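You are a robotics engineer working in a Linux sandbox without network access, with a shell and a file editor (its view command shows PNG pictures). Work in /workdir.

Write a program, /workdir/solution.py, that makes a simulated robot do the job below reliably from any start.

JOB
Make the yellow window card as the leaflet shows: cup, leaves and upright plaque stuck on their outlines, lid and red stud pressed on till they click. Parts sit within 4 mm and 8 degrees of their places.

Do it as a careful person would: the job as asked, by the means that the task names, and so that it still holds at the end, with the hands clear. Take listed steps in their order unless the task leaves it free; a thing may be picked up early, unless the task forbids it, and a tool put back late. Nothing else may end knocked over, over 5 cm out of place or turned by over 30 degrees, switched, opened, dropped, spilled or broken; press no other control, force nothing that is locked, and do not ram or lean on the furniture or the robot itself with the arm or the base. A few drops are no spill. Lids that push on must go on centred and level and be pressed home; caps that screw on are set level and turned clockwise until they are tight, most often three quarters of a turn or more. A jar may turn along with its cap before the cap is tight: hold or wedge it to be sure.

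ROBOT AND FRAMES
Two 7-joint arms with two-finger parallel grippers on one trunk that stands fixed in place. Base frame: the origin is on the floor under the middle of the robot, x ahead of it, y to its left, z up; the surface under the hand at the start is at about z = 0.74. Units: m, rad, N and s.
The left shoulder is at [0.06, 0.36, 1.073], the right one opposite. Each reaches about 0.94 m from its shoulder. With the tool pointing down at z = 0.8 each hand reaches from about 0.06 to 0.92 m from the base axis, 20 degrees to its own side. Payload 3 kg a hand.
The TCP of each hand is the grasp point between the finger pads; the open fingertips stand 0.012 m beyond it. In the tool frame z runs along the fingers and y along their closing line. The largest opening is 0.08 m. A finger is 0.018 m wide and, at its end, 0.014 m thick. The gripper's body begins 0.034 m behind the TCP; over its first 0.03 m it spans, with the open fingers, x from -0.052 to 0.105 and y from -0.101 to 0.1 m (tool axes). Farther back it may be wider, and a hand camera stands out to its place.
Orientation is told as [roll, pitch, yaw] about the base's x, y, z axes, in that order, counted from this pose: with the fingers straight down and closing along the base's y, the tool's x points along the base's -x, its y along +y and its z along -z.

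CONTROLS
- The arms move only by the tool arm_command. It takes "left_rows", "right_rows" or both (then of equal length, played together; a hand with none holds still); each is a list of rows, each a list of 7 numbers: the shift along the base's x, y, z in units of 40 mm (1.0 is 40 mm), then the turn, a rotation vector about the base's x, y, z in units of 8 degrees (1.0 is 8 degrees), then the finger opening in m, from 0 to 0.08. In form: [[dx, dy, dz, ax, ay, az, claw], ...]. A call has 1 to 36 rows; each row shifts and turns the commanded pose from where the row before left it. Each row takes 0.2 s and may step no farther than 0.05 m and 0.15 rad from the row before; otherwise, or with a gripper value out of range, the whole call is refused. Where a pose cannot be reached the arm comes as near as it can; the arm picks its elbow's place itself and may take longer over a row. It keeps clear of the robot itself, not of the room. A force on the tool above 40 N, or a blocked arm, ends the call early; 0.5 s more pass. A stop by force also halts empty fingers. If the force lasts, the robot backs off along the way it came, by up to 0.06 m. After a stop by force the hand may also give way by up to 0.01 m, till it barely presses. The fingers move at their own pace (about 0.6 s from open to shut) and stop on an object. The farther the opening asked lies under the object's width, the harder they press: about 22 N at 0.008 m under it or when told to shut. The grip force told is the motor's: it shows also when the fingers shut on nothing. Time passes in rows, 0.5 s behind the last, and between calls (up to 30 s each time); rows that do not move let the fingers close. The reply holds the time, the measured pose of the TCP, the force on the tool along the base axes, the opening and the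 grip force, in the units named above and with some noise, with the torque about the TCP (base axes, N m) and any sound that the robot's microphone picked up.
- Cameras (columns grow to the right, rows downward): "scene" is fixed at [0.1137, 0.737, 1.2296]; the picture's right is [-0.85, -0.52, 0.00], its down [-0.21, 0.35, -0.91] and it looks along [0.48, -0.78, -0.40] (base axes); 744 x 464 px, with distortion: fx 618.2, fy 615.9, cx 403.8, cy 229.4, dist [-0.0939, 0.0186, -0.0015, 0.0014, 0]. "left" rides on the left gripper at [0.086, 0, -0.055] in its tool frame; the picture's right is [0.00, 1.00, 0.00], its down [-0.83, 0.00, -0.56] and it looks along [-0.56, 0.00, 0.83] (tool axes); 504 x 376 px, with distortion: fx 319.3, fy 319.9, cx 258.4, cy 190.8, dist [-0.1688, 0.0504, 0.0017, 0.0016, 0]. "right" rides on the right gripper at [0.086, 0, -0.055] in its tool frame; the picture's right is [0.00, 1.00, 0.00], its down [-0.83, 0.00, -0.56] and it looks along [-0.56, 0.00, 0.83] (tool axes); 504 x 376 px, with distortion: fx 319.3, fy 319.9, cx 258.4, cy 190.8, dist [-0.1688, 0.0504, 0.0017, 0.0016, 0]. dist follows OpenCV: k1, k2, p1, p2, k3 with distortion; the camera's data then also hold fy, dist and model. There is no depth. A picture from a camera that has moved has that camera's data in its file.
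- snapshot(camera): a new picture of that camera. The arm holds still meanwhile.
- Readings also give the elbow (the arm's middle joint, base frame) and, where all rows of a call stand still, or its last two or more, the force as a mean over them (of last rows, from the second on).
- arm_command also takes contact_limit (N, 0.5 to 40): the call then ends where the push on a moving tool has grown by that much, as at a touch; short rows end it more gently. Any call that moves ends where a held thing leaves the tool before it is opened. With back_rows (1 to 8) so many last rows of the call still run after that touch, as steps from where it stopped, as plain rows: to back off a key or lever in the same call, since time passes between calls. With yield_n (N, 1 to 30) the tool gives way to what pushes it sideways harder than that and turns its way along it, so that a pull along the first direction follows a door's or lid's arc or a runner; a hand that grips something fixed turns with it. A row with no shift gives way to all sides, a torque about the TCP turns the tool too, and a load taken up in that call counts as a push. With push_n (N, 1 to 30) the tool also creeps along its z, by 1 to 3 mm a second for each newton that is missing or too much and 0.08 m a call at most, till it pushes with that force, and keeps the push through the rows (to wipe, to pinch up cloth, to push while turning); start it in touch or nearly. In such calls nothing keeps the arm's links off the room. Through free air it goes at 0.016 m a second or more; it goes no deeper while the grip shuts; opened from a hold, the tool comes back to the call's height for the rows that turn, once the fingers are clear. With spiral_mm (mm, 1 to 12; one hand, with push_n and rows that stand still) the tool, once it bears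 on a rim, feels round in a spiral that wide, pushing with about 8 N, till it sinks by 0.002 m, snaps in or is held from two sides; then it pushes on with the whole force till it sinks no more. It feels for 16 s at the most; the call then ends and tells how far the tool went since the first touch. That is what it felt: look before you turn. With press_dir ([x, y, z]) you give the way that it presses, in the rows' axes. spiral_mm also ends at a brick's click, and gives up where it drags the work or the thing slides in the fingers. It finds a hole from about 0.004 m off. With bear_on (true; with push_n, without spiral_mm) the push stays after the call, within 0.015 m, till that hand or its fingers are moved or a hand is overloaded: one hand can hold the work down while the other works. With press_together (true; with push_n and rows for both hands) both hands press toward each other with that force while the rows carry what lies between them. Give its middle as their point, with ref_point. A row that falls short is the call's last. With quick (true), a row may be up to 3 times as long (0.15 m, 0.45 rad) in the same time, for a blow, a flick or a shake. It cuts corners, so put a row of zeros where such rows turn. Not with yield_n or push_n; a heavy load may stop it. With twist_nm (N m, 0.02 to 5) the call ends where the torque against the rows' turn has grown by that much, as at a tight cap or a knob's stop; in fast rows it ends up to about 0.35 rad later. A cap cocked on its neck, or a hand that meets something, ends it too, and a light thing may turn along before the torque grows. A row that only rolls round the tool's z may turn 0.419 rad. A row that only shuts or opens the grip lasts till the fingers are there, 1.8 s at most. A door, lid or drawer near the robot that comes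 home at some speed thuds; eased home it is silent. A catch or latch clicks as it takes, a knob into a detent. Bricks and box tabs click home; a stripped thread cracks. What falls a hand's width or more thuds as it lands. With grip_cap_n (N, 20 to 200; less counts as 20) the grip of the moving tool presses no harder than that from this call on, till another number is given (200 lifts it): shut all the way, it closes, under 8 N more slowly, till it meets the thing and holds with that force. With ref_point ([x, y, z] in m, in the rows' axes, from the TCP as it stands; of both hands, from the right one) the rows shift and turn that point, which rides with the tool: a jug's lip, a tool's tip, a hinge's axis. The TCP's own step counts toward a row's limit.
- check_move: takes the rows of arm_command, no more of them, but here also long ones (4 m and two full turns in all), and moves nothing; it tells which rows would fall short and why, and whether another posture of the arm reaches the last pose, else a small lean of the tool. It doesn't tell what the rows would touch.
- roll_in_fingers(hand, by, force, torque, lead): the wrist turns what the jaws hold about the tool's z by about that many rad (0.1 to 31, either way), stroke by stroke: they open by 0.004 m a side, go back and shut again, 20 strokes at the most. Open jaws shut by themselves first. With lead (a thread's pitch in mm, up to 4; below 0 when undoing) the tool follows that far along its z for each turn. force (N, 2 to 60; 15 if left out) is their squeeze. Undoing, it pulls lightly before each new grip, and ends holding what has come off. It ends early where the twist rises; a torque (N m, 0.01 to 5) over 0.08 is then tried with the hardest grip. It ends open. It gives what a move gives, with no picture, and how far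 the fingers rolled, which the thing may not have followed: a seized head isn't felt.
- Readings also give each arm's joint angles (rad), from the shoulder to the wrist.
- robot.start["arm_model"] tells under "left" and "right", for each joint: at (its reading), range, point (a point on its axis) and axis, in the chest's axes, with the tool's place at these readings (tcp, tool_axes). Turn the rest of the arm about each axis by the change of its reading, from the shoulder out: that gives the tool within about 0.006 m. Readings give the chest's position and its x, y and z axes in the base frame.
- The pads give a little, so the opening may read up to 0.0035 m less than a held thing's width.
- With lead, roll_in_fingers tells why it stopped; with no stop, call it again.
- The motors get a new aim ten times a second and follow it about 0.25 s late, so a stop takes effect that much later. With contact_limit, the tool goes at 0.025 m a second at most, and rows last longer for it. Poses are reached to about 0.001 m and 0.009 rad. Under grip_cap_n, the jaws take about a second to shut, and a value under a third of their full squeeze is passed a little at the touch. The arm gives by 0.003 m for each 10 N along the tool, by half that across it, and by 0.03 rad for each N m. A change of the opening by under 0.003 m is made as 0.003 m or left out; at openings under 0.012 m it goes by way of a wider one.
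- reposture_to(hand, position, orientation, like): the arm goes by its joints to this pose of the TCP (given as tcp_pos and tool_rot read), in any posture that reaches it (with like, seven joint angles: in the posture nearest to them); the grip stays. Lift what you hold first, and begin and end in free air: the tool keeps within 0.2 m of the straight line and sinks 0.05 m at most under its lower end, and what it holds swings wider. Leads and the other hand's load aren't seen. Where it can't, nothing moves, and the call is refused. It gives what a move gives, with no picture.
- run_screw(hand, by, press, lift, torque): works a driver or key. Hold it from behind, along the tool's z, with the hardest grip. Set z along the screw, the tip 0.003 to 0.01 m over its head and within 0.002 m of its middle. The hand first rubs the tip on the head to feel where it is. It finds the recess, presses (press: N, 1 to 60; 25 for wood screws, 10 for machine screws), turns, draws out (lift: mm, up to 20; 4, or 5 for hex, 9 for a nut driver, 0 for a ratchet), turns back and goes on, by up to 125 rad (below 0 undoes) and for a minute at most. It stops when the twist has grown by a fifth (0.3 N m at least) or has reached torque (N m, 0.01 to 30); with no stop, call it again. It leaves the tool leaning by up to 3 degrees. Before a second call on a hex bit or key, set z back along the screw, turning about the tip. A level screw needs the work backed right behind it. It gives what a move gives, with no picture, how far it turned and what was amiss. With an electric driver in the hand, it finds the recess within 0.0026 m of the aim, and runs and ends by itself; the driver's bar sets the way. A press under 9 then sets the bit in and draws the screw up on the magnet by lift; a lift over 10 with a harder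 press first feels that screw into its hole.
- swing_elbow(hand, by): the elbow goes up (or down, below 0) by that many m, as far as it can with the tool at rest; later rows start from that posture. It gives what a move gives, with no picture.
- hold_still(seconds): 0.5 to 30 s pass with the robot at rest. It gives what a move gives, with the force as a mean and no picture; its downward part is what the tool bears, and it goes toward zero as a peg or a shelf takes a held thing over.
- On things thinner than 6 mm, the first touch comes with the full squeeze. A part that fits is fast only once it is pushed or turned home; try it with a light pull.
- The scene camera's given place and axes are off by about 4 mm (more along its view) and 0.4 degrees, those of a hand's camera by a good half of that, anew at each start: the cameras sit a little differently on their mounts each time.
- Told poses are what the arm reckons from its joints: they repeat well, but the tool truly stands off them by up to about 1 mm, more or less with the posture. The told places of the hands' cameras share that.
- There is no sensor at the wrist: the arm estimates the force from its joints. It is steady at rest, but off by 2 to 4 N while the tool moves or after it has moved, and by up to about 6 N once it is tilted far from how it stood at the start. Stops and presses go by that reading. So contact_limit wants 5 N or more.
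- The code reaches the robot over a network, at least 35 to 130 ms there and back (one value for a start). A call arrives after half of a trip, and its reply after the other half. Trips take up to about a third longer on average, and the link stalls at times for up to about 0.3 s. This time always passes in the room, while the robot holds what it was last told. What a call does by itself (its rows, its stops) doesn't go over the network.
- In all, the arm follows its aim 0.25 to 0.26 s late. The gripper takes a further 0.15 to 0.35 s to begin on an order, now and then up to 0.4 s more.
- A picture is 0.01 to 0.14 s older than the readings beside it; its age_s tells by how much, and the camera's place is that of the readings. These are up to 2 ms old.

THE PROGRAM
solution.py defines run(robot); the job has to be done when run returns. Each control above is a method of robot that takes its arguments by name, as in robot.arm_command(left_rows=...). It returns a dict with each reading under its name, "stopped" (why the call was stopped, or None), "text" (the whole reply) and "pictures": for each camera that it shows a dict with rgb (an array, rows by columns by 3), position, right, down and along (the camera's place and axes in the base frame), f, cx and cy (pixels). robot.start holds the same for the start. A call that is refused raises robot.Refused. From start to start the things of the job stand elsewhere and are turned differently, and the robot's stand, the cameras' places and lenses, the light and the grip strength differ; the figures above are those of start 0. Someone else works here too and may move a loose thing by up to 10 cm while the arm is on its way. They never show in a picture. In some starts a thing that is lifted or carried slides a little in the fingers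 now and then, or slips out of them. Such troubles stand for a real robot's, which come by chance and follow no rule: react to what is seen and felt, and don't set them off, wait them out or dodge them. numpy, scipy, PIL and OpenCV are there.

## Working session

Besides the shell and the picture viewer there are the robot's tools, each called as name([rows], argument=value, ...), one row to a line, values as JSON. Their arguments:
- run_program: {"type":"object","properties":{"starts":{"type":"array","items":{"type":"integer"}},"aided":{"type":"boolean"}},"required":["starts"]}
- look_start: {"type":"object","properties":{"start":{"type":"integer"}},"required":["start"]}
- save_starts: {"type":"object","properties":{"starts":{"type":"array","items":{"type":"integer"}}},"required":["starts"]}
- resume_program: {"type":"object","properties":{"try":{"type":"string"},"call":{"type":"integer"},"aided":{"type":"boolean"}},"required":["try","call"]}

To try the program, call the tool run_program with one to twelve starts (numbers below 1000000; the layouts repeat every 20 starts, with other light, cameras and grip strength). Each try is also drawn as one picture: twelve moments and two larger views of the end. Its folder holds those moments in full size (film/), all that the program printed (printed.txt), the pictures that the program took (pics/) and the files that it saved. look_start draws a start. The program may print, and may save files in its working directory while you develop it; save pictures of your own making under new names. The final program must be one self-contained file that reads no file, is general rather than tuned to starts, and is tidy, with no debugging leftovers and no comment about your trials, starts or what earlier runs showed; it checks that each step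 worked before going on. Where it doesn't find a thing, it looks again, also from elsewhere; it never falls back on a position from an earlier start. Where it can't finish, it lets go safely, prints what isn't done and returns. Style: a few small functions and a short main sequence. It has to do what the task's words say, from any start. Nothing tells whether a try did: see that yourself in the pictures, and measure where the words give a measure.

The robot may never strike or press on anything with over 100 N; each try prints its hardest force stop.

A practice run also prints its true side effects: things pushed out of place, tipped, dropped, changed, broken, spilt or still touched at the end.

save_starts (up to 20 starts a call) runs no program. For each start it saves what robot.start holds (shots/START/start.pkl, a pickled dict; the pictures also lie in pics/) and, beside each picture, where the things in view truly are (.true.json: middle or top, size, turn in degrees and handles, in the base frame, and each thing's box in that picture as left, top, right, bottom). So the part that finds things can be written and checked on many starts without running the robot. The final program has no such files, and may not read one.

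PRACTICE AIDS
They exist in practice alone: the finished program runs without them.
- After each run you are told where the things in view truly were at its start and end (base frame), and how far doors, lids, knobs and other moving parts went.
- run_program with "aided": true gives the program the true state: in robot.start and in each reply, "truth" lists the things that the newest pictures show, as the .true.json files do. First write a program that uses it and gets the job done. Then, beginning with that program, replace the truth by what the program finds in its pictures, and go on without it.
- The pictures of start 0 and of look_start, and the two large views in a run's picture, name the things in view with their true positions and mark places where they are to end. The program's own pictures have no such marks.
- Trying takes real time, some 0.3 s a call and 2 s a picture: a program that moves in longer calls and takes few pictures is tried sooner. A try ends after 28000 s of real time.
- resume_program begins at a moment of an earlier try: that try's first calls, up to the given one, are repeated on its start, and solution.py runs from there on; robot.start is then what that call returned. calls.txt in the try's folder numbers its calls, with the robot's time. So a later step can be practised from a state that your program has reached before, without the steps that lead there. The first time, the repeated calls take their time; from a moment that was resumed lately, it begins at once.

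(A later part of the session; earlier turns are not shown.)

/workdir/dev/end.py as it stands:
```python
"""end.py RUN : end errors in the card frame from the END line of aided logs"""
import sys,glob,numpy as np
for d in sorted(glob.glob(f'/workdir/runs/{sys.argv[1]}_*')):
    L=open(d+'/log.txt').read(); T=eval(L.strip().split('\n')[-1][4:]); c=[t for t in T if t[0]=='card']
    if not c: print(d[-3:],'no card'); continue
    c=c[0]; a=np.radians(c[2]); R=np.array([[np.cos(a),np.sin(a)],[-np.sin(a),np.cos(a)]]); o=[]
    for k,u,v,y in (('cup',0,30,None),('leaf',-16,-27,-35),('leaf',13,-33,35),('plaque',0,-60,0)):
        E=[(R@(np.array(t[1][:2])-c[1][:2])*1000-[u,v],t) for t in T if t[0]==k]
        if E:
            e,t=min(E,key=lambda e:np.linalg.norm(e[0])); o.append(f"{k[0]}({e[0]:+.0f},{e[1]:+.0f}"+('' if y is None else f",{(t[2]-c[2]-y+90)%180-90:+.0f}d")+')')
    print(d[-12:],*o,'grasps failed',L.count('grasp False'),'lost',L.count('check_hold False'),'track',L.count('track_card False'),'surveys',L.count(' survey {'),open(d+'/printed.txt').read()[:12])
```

```bash
cd /workdir && ls dev && cat dev/mk.sh && wc -l solution.py && python dev/end.py 104 2>&1 | tail -30
```

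```text
base.py
bl.sh
bon.py
collect.py
colours.py
core0.py
data.py
debug.py
e1.py
e10.py
e11.py
e12.py
e13.py
e14.py
e15.py
e16.py
e17.py
e2.py
e3.py
e4.py
e5.py
e6.py
e7.py
e8.py
e9.py
ed.py
end.py
fake.py
flat.py
flat2.py
layouts.py
lg.sh
mk.sh
models0.py
mont.py
ms.py
ok035.py
p1.py
p2.py
p3.py
reg.py
res.sh
see0.py
shots.py
stay.py
t_bead.py
t_comb.py
t_hook.py
t_kick.py
t_pinch.py
trk.py
vis.py
#!/bin/bash
# mk.sh          -> final;  mk.sh dev [STOP step] [DROP dict] -> with logging
cd /workdir; cat dev/p1.py dev/p2.py dev/p3.py > solution.py
if [ "$1" = dev ]; then cat dev/debug.py >> solution.py; echo "STOP='$2'; DROP=dict($3)" >> solution.py; fi
python -c "import ast;ast.parse(open('solution.py').read())" && wc -l solution.py
1374 solution.py
104_start140 c(+0,+0) l(-1,+2,+0d) l(+1,+2,-1d) p(+0,-2,-1d) grasps failed 0 lost 0 track 0 surveys 1 The card is 
104_start141 c(-0,+0) l(-1,+0,+0d) l(+0,+1,+0d) p(-1,-1,+0d) grasps failed 1 lost 0 track 0 surveys 1 The card is 
104_start143 c(+0,+0) l(-1,+2,+0d) l(+1,+1,+0d) p(+1,-2,+0d) grasps failed 0 lost 0 track 0 surveys 1 The card is 
104_start144 c(+1,-0) l(-0,+1,+1d) l(+0,+2,+0d) p(-0,-2,+0d) grasps failed 0 lost 0 track 0 surveys 1 The card is 
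104_start145 c(+0,+1) l(-2,+1,+0d) l(-2,-1,+0d) p(-1,-2,+0d) grasps failed 0 lost 0 track 0 surveys 1 The card is 
104_start146 c(+0,+0) l(+0,-0,+0d) l(-0,-0,+0d) p(-0,-2,+0d) grasps failed 1 lost 1 track 0 surveys 3 The card is 
104_start148 c(-1,-1) l(+0,-0,+0d) l(-1,-0,+1d) p(-0,-2,+1d) grasps failed 0 lost 0 track 0 surveys 1 The card is 
104_start149 c(-0,-1) l(-0,+0,+0d) l(+1,+0,+0d) p(+0,-2,+0d) grasps failed 0 lost 0 track 0 surveys 1 The card is 
104_start150 c(+0,+0) l(-1,-0,+0d) l(-1,+0,+0d) p(-1,-2,-1d) grasps failed 0 lost 0 track 0 surveys 1 The card is 
104_start151 c(+0,+1) l(+1,-0,+2d) l(+1,+1,+1d) p(+1,-1,+0d) grasps failed 0 lost 0 track 0 surveys 1 The card is 
104_start152 c(-1,-0) l(-1,+2,+0d) l(+1,+0,+0d) p(+0,-1,+0d) grasps failed 0 lost 0 track 0 surveys 1 The card is 
104_start153 c(+0,+1) l(-1,+1,+0d) l(+1,+1,+0d) p(+0,-1,+0d) grasps failed 0 lost 1 track 0 surveys 1 The card is 
```

```bash
cd /workdir && cat dev/end.py
```

```text
"""end.py RUN : end errors in the card frame from the END line of aided logs"""
import sys,glob,numpy as np
for d in sorted(glob.glob(f'/workdir/runs/{sys.argv[1]}_*')):
    L=open(d+'/log.txt').read(); T=eval(L.strip().split('\n')[-1][4:]); c=[t for t in T if t[0]=='card']
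    if not c: print(d[-3:],'no card'); continue
    c=c[0]; a=np.radians(c[2]); R=np.array([[np.cos(a),np.sin(a)],[-np.sin(a),np.cos(a)]]); o=[]
    for k,u,v,y in (('cup',0,30,None),('leaf',-16,-27,-35),('leaf',13,-33,35),('plaque',0,-60,0)):
        E=[(R@(np.array(t[1][:2])-c[1][:2])*1000-[u,v],t) for t in T if t[0]==k]
        if E:
            e,t=min(E,key=lambda e:np.linalg.norm(e[0])); o.append(f"{k[0]}({e[0]:+.0f},{e[1]:+.0f}"+('' if y is None else f",{(t[2]-c[2]-y+90)%180-90:+.0f}d")+')')
    print(d[-12:],*o,'grasps failed',L.count('grasp False'),'lost',L.count('check_hold False'),'track',L.count('track_card False'),'surveys',L.count(' survey {'),open(d+'/printed.txt').read()[:12])
```

```bash
cd /workdir && dev/mk.sh && sed -n 1,420p solution.py
```

```text
1232 solution.py
"""Makes the yellow window card: cup, beads, lid, fold, stud, leaves and plaque.

Poses are 4 x 4 matrices in metres. A thing's origin is the middle of its foot and it is
gripped along its y. A hand's origin is its TCP, with x away from its camera and z up the
fingers. The card's origin lies under the middle of its back panel, with x away from the
hinge and y toward the window.
"""
import re
from collections import namedtuple
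from contextlib import suppress
from functools import partial
from itertools import chain, combinations, product

import cv2
import numpy as np
from scipy.spatial.transform import Rotation

TABLE, BOARD = 0.740, 0.750
HOVER, CARRY, LIFT, CLOSE = 0.075, 0.04, 0.035, 0.03
TRIES = 6


class Unfinished(Exception):
    """A step cannot be done."""


# ---------------------------------------------------------------- poses

def pose(x=0.0, y=0.0, z=0.0, yaw=0.0, lean=0.0, roll=0.0):
    """Angles in degrees; a positive lean points the fingers away from the camera."""
    out = np.eye(4)
    out[:3, :3] = Rotation.from_euler('xyz', [roll, -lean, yaw], degrees=True).as_matrix()
    out[:3, 3] = x, y, z
    return out


def angles(of):
    roll, pitch, yaw = Rotation.from_matrix(of[:3, :3]).as_euler('xyz', degrees=True)
    return np.array([yaw, -pitch, roll])


def wrap(angle, middle=0.0, period=360.0):
    return (angle - middle + period / 2) % period - period / 2 + middle


def carry(by, points):
    """The points moved by a pose."""
    return points @ by[:3, :3].T + by[:3, 3]


def within(frame, thing):
    """The thing's pose as seen from the frame."""
    return np.linalg.inv(frame) @ thing


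def raised(thing, height):
    return pose(z=height) @ thing


def gap(a, b):
    """The level distance between two poses."""
    return np.linalg.norm(a[:2, 3] - b[:2, 3])


def nearest(things, to, limit=np.inf):
    return min((t for t in things if gap(t, to) < limit), key=lambda t: gap(t, to), default=None)


# ---------------------------------------------------------------- what the parts look like

def edges(corners, wall=0.0, step=3.0):
    """Short edges along (x, y, z) corners in mm, the inside to their left, over a wall."""
    corners = np.array(corners, float)
    points = [np.linspace(a, b, int(np.linalg.norm(b - a) / step) + 1, endpoint=False)
              for a, b in zip(corners, corners[1:])]
    points = np.vstack(points + [corners[-1]])
    points = np.c_[points, np.full(len(points), wall)] / 1000
    return np.stack([points[:-1], points[1:]], 1)


def circle(radius, z, wall=0.0, count=40):
    turn = np.linspace(0, 2 * np.pi, count + 1)
    return edges(np.c_[radius * np.cos(turn), radius * np.sin(turn), z + 0 * turn], wall, np.inf)


def oblong(x, y, z, wall=0.0):
    return edges([(x, y, z), (-x, y, z), (-x, -y, z), (x, -y, z), (x, y, z)], wall)


def leaf_outline():
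    side = [(13.7 * t, 6.5 * (1 - t * t), 5.4) for t in np.linspace(1, -1, 17)]
    return edges(side + [(-x, -y, z) for x, y, z in side[1:]])


def open_card_outline():
    back = edges([(-50, -75, 1.3), (50, -75, 1.3), (50, 75, 1.3), (-50, 75, 1.3)], 1.3, 4)
    cover = np.vstack([edges([(0, 75, 0), (-100, 75, 0), (-100, -75, 0), (0, -75, 0)], 1.3, 12),
                       circle(33, 0, count=24)[:, ::-1] + [-0.05, 0.03, 0, 0]])
    cover[..., :3] = carry(pose(-0.05, 0, 0.0013, lean=-12), cover[..., :3])
    return np.vstack([back, cover])


def shut_card_outline():
    flower = np.vstack([circle(33, 2.6), circle(42, 2.6)[:, ::-1]])
    return np.vstack([oblong(50, 75, 2.6, 2.6), flower + [0, 0.03, 0, 0]])


def pads_outline():
    pad = edges([(9, 40.2, -0.3), (9, 40.3, 6.2), (9, 48.5, 6.4), (-9, 48.2, 6.8),
                 (-9, 49.5, 6.6), (-9, 49.3, -8.6), (-9, 38.5, -8.4)], step=2)
    return np.vstack([pad, pad[:, ::-1] * [1, -1, 1, 1]])


# Hue, its spread, and the least and most saturation.
COLOURS = {'pink': (-30, 22, 0.25, 1), 'gold': (37, 13, 0.42, 1), 'red': (-3, 13, 0.42, 1),
           'green': (135, 45, 0.15, 1), 'yellow': (66, 20, 0.25, 0.75), 'wood': (35, 14, 0.21, 0.45),
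           'white': (0, 180, 0, 0.22), 'any': (0, 180, 0, 1)}

# Across the outline the tone falls by the contrast at least; period is the turn that looks alike.
Look = namedtuple('Look', 'outline colour tone contrast share radius height period')
LOOKS = {
    'card': Look(open_card_outline(), 'yellow', 'yellow', 0.06, 0.4, 0.09, 0.008, 360),
    'shut card': Look(shut_card_outline(), 'yellow', 'yellow', 0.06, 0.55, 0.09, 0.003, 360),
    'cup': Look(np.vstack([circle(23.7, 16.5, 16.5), circle(20.9, 16.5)[:, ::-1]]),
                'white', 'white', 0.025, 0.6, 0.024, 0.016, 0),
    'lid': Look(circle(25, 9.8), 'pink', 'green', 0.025, 0.65, 0.028, 0.010, 0),
    'bead': Look(circle(7.75, 8.2, 6.2), 'gold', 'warm', 0.05, 0.35, 0.008, 0.008, 0),
    'stud': Look(circle(8.1, 8.3, 7.8), 'red', 'warm', 0.05, 0.35, 0.009, 0.008, 0),
    'leaf': Look(leaf_outline(), 'green', 'green', 0.07, 0.5, 0.014, 0.013, 180),
    'plaque': Look(oblong(8, 27.9, 5), 'white', 'white', 0.03, 0.6, 0.029, 0.013, 180),
}
PADS = Look(pads_outline(), 'any', 'dark', 0.06, 0.5, 0, 0, 0)


# ---------------------------------------------------------------- seeing

class View:
    """A hand camera's picture, its place corrected by the camera's mounting error."""

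    def __init__(self, picture, mount=np.eye(4)):
        told = pose(*picture['position'])
        told[:3, :3] = np.array([picture['right'], picture['down'], picture['along']]).T
        self.picture, self.pose = picture, told @ mount
        self.eye = self.pose[:3, 3]
        rgb = cv2.GaussianBlur(picture['rgb'].astype(np.float32), (0, 0), 0.6) + 2
        r, g, b = cv2.split(rgb / cv2.GaussianBlur(rgb.sum(2), (0, 0), 12)[..., None])
        self.tone = {'warm': r - b, 'green': g - r, 'yellow': 2 * g - r - b, 'wood': np.minimum(r - g, g - b),
                     'white': np.minimum(np.minimum(r, g), b), 'dark': -rgb.max(2) / 255}
        hue, sat, _ = cv2.split(cv2.cvtColor(rgb / 255, cv2.COLOR_RGB2HSV))
        self.colour = {name: np.float32((abs(wrap(hue - mid)) <= spread) & (low <= sat) & (sat <= high))
                       for name, (mid, spread, low, high) in COLOURS.items()}
        rows, columns = np.indices(hue.shape)
        self.colour['white'][(rows > 0.72 * len(hue)) & (abs(columns - picture['cx']) > 0.33 * picture['f'])] = 0

    def pixels(self, points):
        lens = self.picture
        seen = (points - self.eye) @ self.pose[:3, :3]
        x, y = np.moveaxis(np.clip(seen[..., :2] / np.maximum(seen[..., 2:], 1e-3), -2, 2), -1, 0)
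        k1, k2, p1, p2, k3 = lens['dist']
        rr = x * x + y * y
        gain = 1 + rr * (k1 + rr * (k2 + rr * k3))
        x, y = x * gain + 2 * p1 * x * y + p2 * (rr + 2 * x * x), y * gain + 2 * p2 * x * y + p1 * (rr + 2 * y * y)
        return np.stack([lens['cx'] + lens['f'] * x, lens['cy'] + lens['fy'] * y], -1)

    def shows(self, thing):
        """Whether the thing's place lies well inside the picture, clear of the fingers."""
        column, row = self.pixels(thing[:3, 3]) / self.picture['rgb'].shape[1::-1]
        return 0.1 < column < 0.9 and 0.12 < row < 0.64


def sample(image, pixels):
    """The image's values at the pixels; NaN outside of it."""
    return cv2.remap(image, np.float32(pixels), None, cv2.INTER_LINEAR, borderValue=np.nan)


def plane(x, y, z, cell):
    """A level grid of points over the ranges x and y."""
    xs, ys = np.mgrid[x[0]:x[1]:cell, y[0]:y[1]:cell]
    return np.dstack([xs, ys, z + 0 * xs])


def disc(size):
    return cv2.getStructuringElement(cv2.MORPH_ELLIPSE, (size, size))


def edges_near(view, look, thing, reach):
    """The outline's points, the picture's edges within reach (pixels) of them and their normals."""
    ends, wall = look.outline[..., :3].copy(), look.outline[:, 0, 3]
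    eye = within(thing, view.pose)[:3, 3]
    ends[..., 2] -= (wall * (np.cross(eye - ends[:, 0], ends[:, 1] - ends[:, 0])[:, 2] > 0))[:, None]
    drawn = view.pixels(carry(thing, ends))
    normal = (drawn[:, 1] - drawn[:, 0])[:, ::-1] * [-1, 1]
    normal /= np.linalg.norm(normal, axis=1, keepdims=True) + 1e-9
    steps = np.arange(-reach, reach + 0.01, 0.125)
    across = drawn.mean(1)[:, None] + steps[:, None] * normal[:, None]
    side = 1.25 * normal[:, None]
    tone = view.tone[look.tone]
    fall = np.nan_to_num(sample(tone, across - side) - sample(tone, across + side)) / look.contrast
    fall *= sample(cv2.dilate(view.colour[look.colour], np.ones((7, 7))), across) > 0.5
    best = (np.minimum(fall, 3) + 0.1 * fall - 0.5 * abs(steps) / reach).argmax(1)
    fall *= abs(steps - steps[best, None]) < 2
    peak = np.maximum(fall - 0.8 * fall.max(1, keepdims=True), 0) + 1e-9
    found = drawn.mean(1) + (peak @ steps / peak.sum(1))[:, None] * normal
    return ends.mean(1), found, normal, fall.max(1) > 1


def fit(views, look, guess, spread, reach=0.005):
    """Lays the outline on the pictures' edges. Gives the pose and the least share of edges that agree.

    spread is how far the guess may be off: mm along its x, y, z, then yaw, lean, roll in degrees.
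    """
    def moved(by):
        return guess @ pose(*by[:3] / 1000, *by[3:])

    def miss(by):
        drawn = [view.pixels(carry(moved(by), part)) for view, part in zip(views, points)]
        return ((drawn - found) * normal).sum(2).ravel()

    change, prior = np.zeros(6), np.array(spread, float) ** -2
    reach *= views[-1].picture['f'] / np.linalg.norm(guess[:3, 3] - views[-1].eye)
    for span in np.maximum([reach, reach * 0.7, reach * 0.4, reach * 0.2, 0], 3):
        points, found, normal, strong = map(np.array, zip(*(edges_near(v, look, moved(change), span) for v in views)))
        slope = np.array([miss(change + small) - miss(change) for small in 0.01 * np.eye(6)]) * 100
        for slack in span / np.array([1, 2, 3, 5]):
            error = miss(change)
            weighted = slope * strong.ravel() / (1 + (error / slack) ** 2) ** 2 / (2 * slack) ** 2
            change -= np.linalg.solve(weighted @ slope.T + np.diag(prior), weighted @ error + prior * change)
    return moved(change), (strong & (abs(miss(change)) < 1.3).reshape(strong.shape)).mean(1).min()


def guesses(view, look, board):
    """Rough poses, on or beside the board, where the picture falls off in tone along the outline."""
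    cell = 0.007 if look.period == 360 else 0.002
    grid = plane(board[0] + [-0.1, 0.1], board[1] + [-0.12, 0.12], BOARD + look.height, cell)
    pixels = view.pixels(grid)
    tone = sample(view.tone[look.tone], pixels)
    own, pink, wood = (np.nan_to_num(sample(view.colour[c], pixels)) for c in (look.colour, 'pink', 'wood'))
    ground = cv2.GaussianBlur(pink + wood, (0, 0), (0.007 + look.radius) / cell) > 0.55
    ground |= over(board, grid, 0.01)
    core = 2 * round(0.35 * look.radius / cell) + 1
    cells = np.flatnonzero(ground & ((cv2.blur(own, (core, core)) > 0.45) | (look.colour == 'pink')))
    ends = look.outline[..., :3]
    outward = np.cross(ends[:, 1] - ends[:, 0], [0, 0, 1])
    outward *= cell / np.linalg.norm(outward, axis=1, keepdims=True)
    yaws = np.arange(0, max(look.period, 1), 5 if look.period == 360 else 10)
    scores = np.zeros((len(yaws), len(cells)))
    for score, yaw in zip(scores, yaws):
        inner, outer = (np.rint(carry(pose(yaw=yaw), ends.mean(1) + way * outward) / cell).astype(int)
                        @ [grid.shape[1], 1, 0] for way in (-1, 1))
        fall = tone.take(cells[:, None] + inner, mode='clip') - tone.take(cells[:, None] + outer, mode='clip')
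        score += np.fmin(np.fmax(fall / look.contrast / 1.5, 0), 1).mean(1)
    places, best = grid.reshape(-1, 3)[cells, :2], scores.max(0, initial=0)
    for _ in range(6):
        if best.max(initial=0) < 0.45:
            break
        at = best.argmax()
        yield pose(*places[at], BOARD + 0.008 * (look.period == 180), yaws[scores[:, at].argmax()])
        best[np.linalg.norm(places - places[at], axis=1) < 1.4 * look.radius] = 0


def at_level(view, thing, level):
    """The pose slid along the line of sight to a height."""
    ray = thing[:3, 3] - view.eye
    return pose(*ray * (level - thing[2, 3]) / ray[2]) @ thing


def settle(view, kind, thing, level):
    """The thing measured anew, knowing the level at which it rests, and how well it is seen."""
    look = LOOKS[kind]
    return fit([view], look, at_level(view, thing, level), (5, 5, 0.5, 10 if look.period else 0.1, 0.5, 0.5))


def pinpoint(views, kind, thing):
    """The thing's pose, height and tilt included, if pictures from two heights agree on it."""
    look, tilt = LOOKS[kind], 0.1 if kind in ('bead', 'stud') else 6
    spread = 5, 5, 8, look.period / 18 + 0.1, tilt, tilt
    fits = [fit(views, look, at_level(views[0], thing, thing[2, 3] + rise), spread) for rise in (0, -0.01, 0.01)]
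    return next(iter(distinct(fits, look)), None)


def over(board, points, margin=0.0):
    """Which of the points lie over the board."""
    return (abs(points[..., :2] - board.mean(1)) < np.ptp(board, axis=1) / 2 + margin).all(-1)


def measure(view, kind, guess, board):
    """The pose of a resting thing near the guess, and how well it is seen."""
    look = LOOKS[kind]
    if look.period == 360:
        return fit([view], look, guess, (10, 10, 1, 5, 0.5, 0.5), 0.012)
    if kind in ('cup', 'lid'):
        tilts = [pose(), pose(lean=15), pose(lean=-15), pose(roll=15), pose(roll=-15)]
        fits = [fit([view], look, guess @ tilt, (8, 8, 6, 0.1, 8, 8)) for tilt in tilts]
        return max(fits, key=lambda f: f[1] + 3 * f[0][2, 2])
    thing, share = fit([view], look, guess, (8, 8, 6, 10 if look.period else 0.1, 0.1, 0.1))
    if kind == 'plaque':
        thing = max(thing, thing @ pose(yaw=180), key=lambda t: lettering(view, t))
        share *= lettering(view, thing) > 0.4
    if look.period:
        return thing, share
    on_board, on_table = (settle(view, kind, thing, level) for level in (BOARD, TABLE))
    likely = 0.15 * over(board, on_board[0][:3, 3]) - 0.15 * (not over(board, on_table[0][:3, 3], 0.004))
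    return on_board if on_board[1] + likely >= on_table[1] else on_table


def distinct(fits, look):
    """The well seen things among the fits, each one once, the best seen first."""
    things = []
    for thing, share in sorted(fits, key=lambda f: -f[1]):
        resting = TABLE - 0.01 < thing[2, 3] < BOARD + 0.025
        if share > look.share and resting and nearest(things, thing, max(look.radius, 0.012)) is None:
            things.append(thing)
    return things


def matches(view, kind, board, known=()):
    """Fits of the thing's outline all over the picture and at the known places."""
    rough = *guesses(view, LOOKS[kind], board), *filter(view.shows, known)
    turns = (0, 180) if kind == 'shut card' else (0,)
    return [measure(view, kind, guess @ pose(yaw=yaw), board) for yaw, guess in product(turns, rough)]


def find(views, kind, board, known=()):
    """The things of this kind that the pictures show."""
    return distinct(chain(*(matches(view, kind, board, known) for view in views)), LOOKS[kind])


def beads_on(view, floor):
    """Where beads lie, in the frame of the cup's floor: up to three discs, apart, that cover the most gold."""
    grid = plane((-0.024, 0.0241), (-0.024, 0.0241), 0.0065, 0.001)
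    radius = np.linalg.norm(grid[..., :2], axis=2)
    gold = np.float32((sample(view.tone['warm'], view.pixels(carry(floor, grid))) > 0.08) & (radius < 0.023))
    gain = (cv2.filter2D(gold, -1, disc(15) / disc(15).sum()) - 0.6)[::2, ::2] * (radius[::2, ::2] < 0.017)
    spots, gain = np.vstack([grid[::2, ::2][gain > 0], np.eye(3)]), np.r_[gain[gain > 0], 0, 0, 0]
    apart = np.linalg.norm(spots[:, None] - spots, axis=2) > 0.0145
    total = (gain[:, None, None] + gain[:, None] + gain) * (apart[:, :, None] & apart[:, None] & apart)
    return [pose(*spots[at, :2]) for at in np.unravel_index(total.argmax(), total.shape) if gain[at] > 0]


def bare_wood(view, length, board, cup):
    """Poses (y along them) and widths of the wooden shapes of that length; red blurs into yellow alike."""
    grid = plane(*board + [0.003, -0.003], BOARD + 0.007, 0.001)
    pixels = view.pixels(grid)
    pink, red, yellow = (cv2.dilate(sample(view.colour[c], pixels), np.ones((7, 7))) > 0.5
                         for c in ('pink', 'red', 'yellow'))
    wood = (sample(view.tone['wood'], pixels) > 0.025) & ~((pink | red) & yellow)
    wood &= np.linalg.norm(grid[..., :2] - cup[:2, 3], axis=2) > 0.036
    count, labels = cv2.connectedComponents(cv2.morphologyEx(np.uint8(wood), cv2.MORPH_OPEN, np.ones((3, 3))))
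    for points in (grid[labels == label] for label in range(1, count)):
        x, y, _ = np.linalg.eigh(np.cov(points.T))[1][:, 1]
        turn = pose(yaw=np.degrees(np.arctan2(y, x)))
        width, long, _ = np.ptp(carry(turn.T, points), axis=0)
        if abs(long - length + 0.002) < 0.007 and width < 0.025 and len(points) > 2500 * length:
            yield pose(*points.mean(0)[:2], BOARD) @ turn, width


def find_board(views):
    """The x and y ranges of the pink board."""
    grid = plane((0.25, 1.05), (-0.65, 0.65), BOARD, 0.002)
    pink = np.any([sample(view.colour['pink'], view.pixels(grid)) > 0.5 for view in views], 0)
    pink = cv2.morphologyEx(np.uint8(pink), cv2.MORPH_OPEN, np.ones((15, 15)))
    if pink.sum() < 10000:
        raise Unfinished('the board is not in sight')
    return np.percentile(grid[pink > 0, :2], [0.3, 99.7], axis=0).T


def lettering(view, plaque):
    """How well the plaque reads FOR YOU with the top of the letters toward its x."""
    letters = cv2.putText(np.zeros((60, 300), np.uint8), 'FOR YOU', (5, 50), cv2.FONT_HERSHEY_SIMPLEX, 1.8, 255, 7)
    x, y, width, height = cv2.boundingRect(letters)
    letters = np.pad(cv2.resize(np.float32(letters[y:y + height, x:x + width]), (170, 26)), 8)
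    grid = plane((-0.0051, 0.0053), (-0.0231, 0.0233), 0.005, 0.00025)[::-1, ::-1]
    ink = -np.nan_to_num(sample(view.tone['white'], view.pixels(carry(plaque, grid))))
    return cv2.matchTemplate(ink, cv2.GaussianBlur(letters, (0, 0), 2), cv2.TM_CCOEFF_NORMED).max()


def mounting_error(picture, hand):
    """The camera's true pose in its told one, from where the open hand's pads show."""
    view = View(picture)
    fits = [fit([view], PADS, hand @ pose(*shift), (3, 3, 3, 0.25, 0.25, 0.25))
            for shift in product((0, -0.005, 0.005), repeat=3)]
    pads, share = max(fits, key=lambda f: f[1])
    return within(view.pose, hand @ within(pads, view.pose)) if share > PADS.share else np.eye(4)


# ---------------------------------------------------------------- one hand

class Hand:
    """An arm with its gripper and camera, and the thing that it holds."""

    def __init__(self, robot, side):
        self.robot, self.side = robot, side
        self.sign = 1 if side == 'left' else -1
        self.shoulder = np.array([0.06, 0.36 * self.sign, 1.073])
        self.home, self.ready = pose(0.38, 0.35 * self.sign, 1.0), pose(0.57, 0.33 * self.sign, 0.95)
        self.opening, self.bumps = 0.08, []
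        self.kind = self.grip = self.held = None
        self.busy = self.clicked = False
        self.read(robot.start)
        self.mount = mounting_error(robot.start['pictures'][side], self.pose)

    def read(self, reply):
        roll, pitch, yaw = np.degrees(reply[self.side + '_tool_rot'])
        self.pose = pose(*reply[self.side + '_tcp_pos'], yaw, -pitch, roll)
        self.width, self.stopped = reply[self.side + '_width'], bool(reply.get('stopped'))
        for sound in re.findall('snap|pop', str(reply.get('heard'))):
            self.clicked = sound == 'snap'

    def look(self):
        return View(self.robot.snapshot(camera=self.side)['pictures'][self.side], self.mount)

    def attitude(self, of):
        """Yaw, lean and roll, with the yaw counted within the wrist's range."""
        yaw, lean, roll = angles(of)
        return np.array([wrap(yaw, -65 * self.sign), lean, roll])

    def strain(self, goal):
        """How far the pose lies beyond comfortable reach or on the other hand's side, in mm and degrees."""
        arm = goal[:3, 3] + 0.207 * goal[:3, 2] - self.shoulder
        wrist = 1000 * np.hypot(arm @ goal[:3, 2], np.linalg.norm(arm @ goal[:3, :2]) - 0.088)
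```

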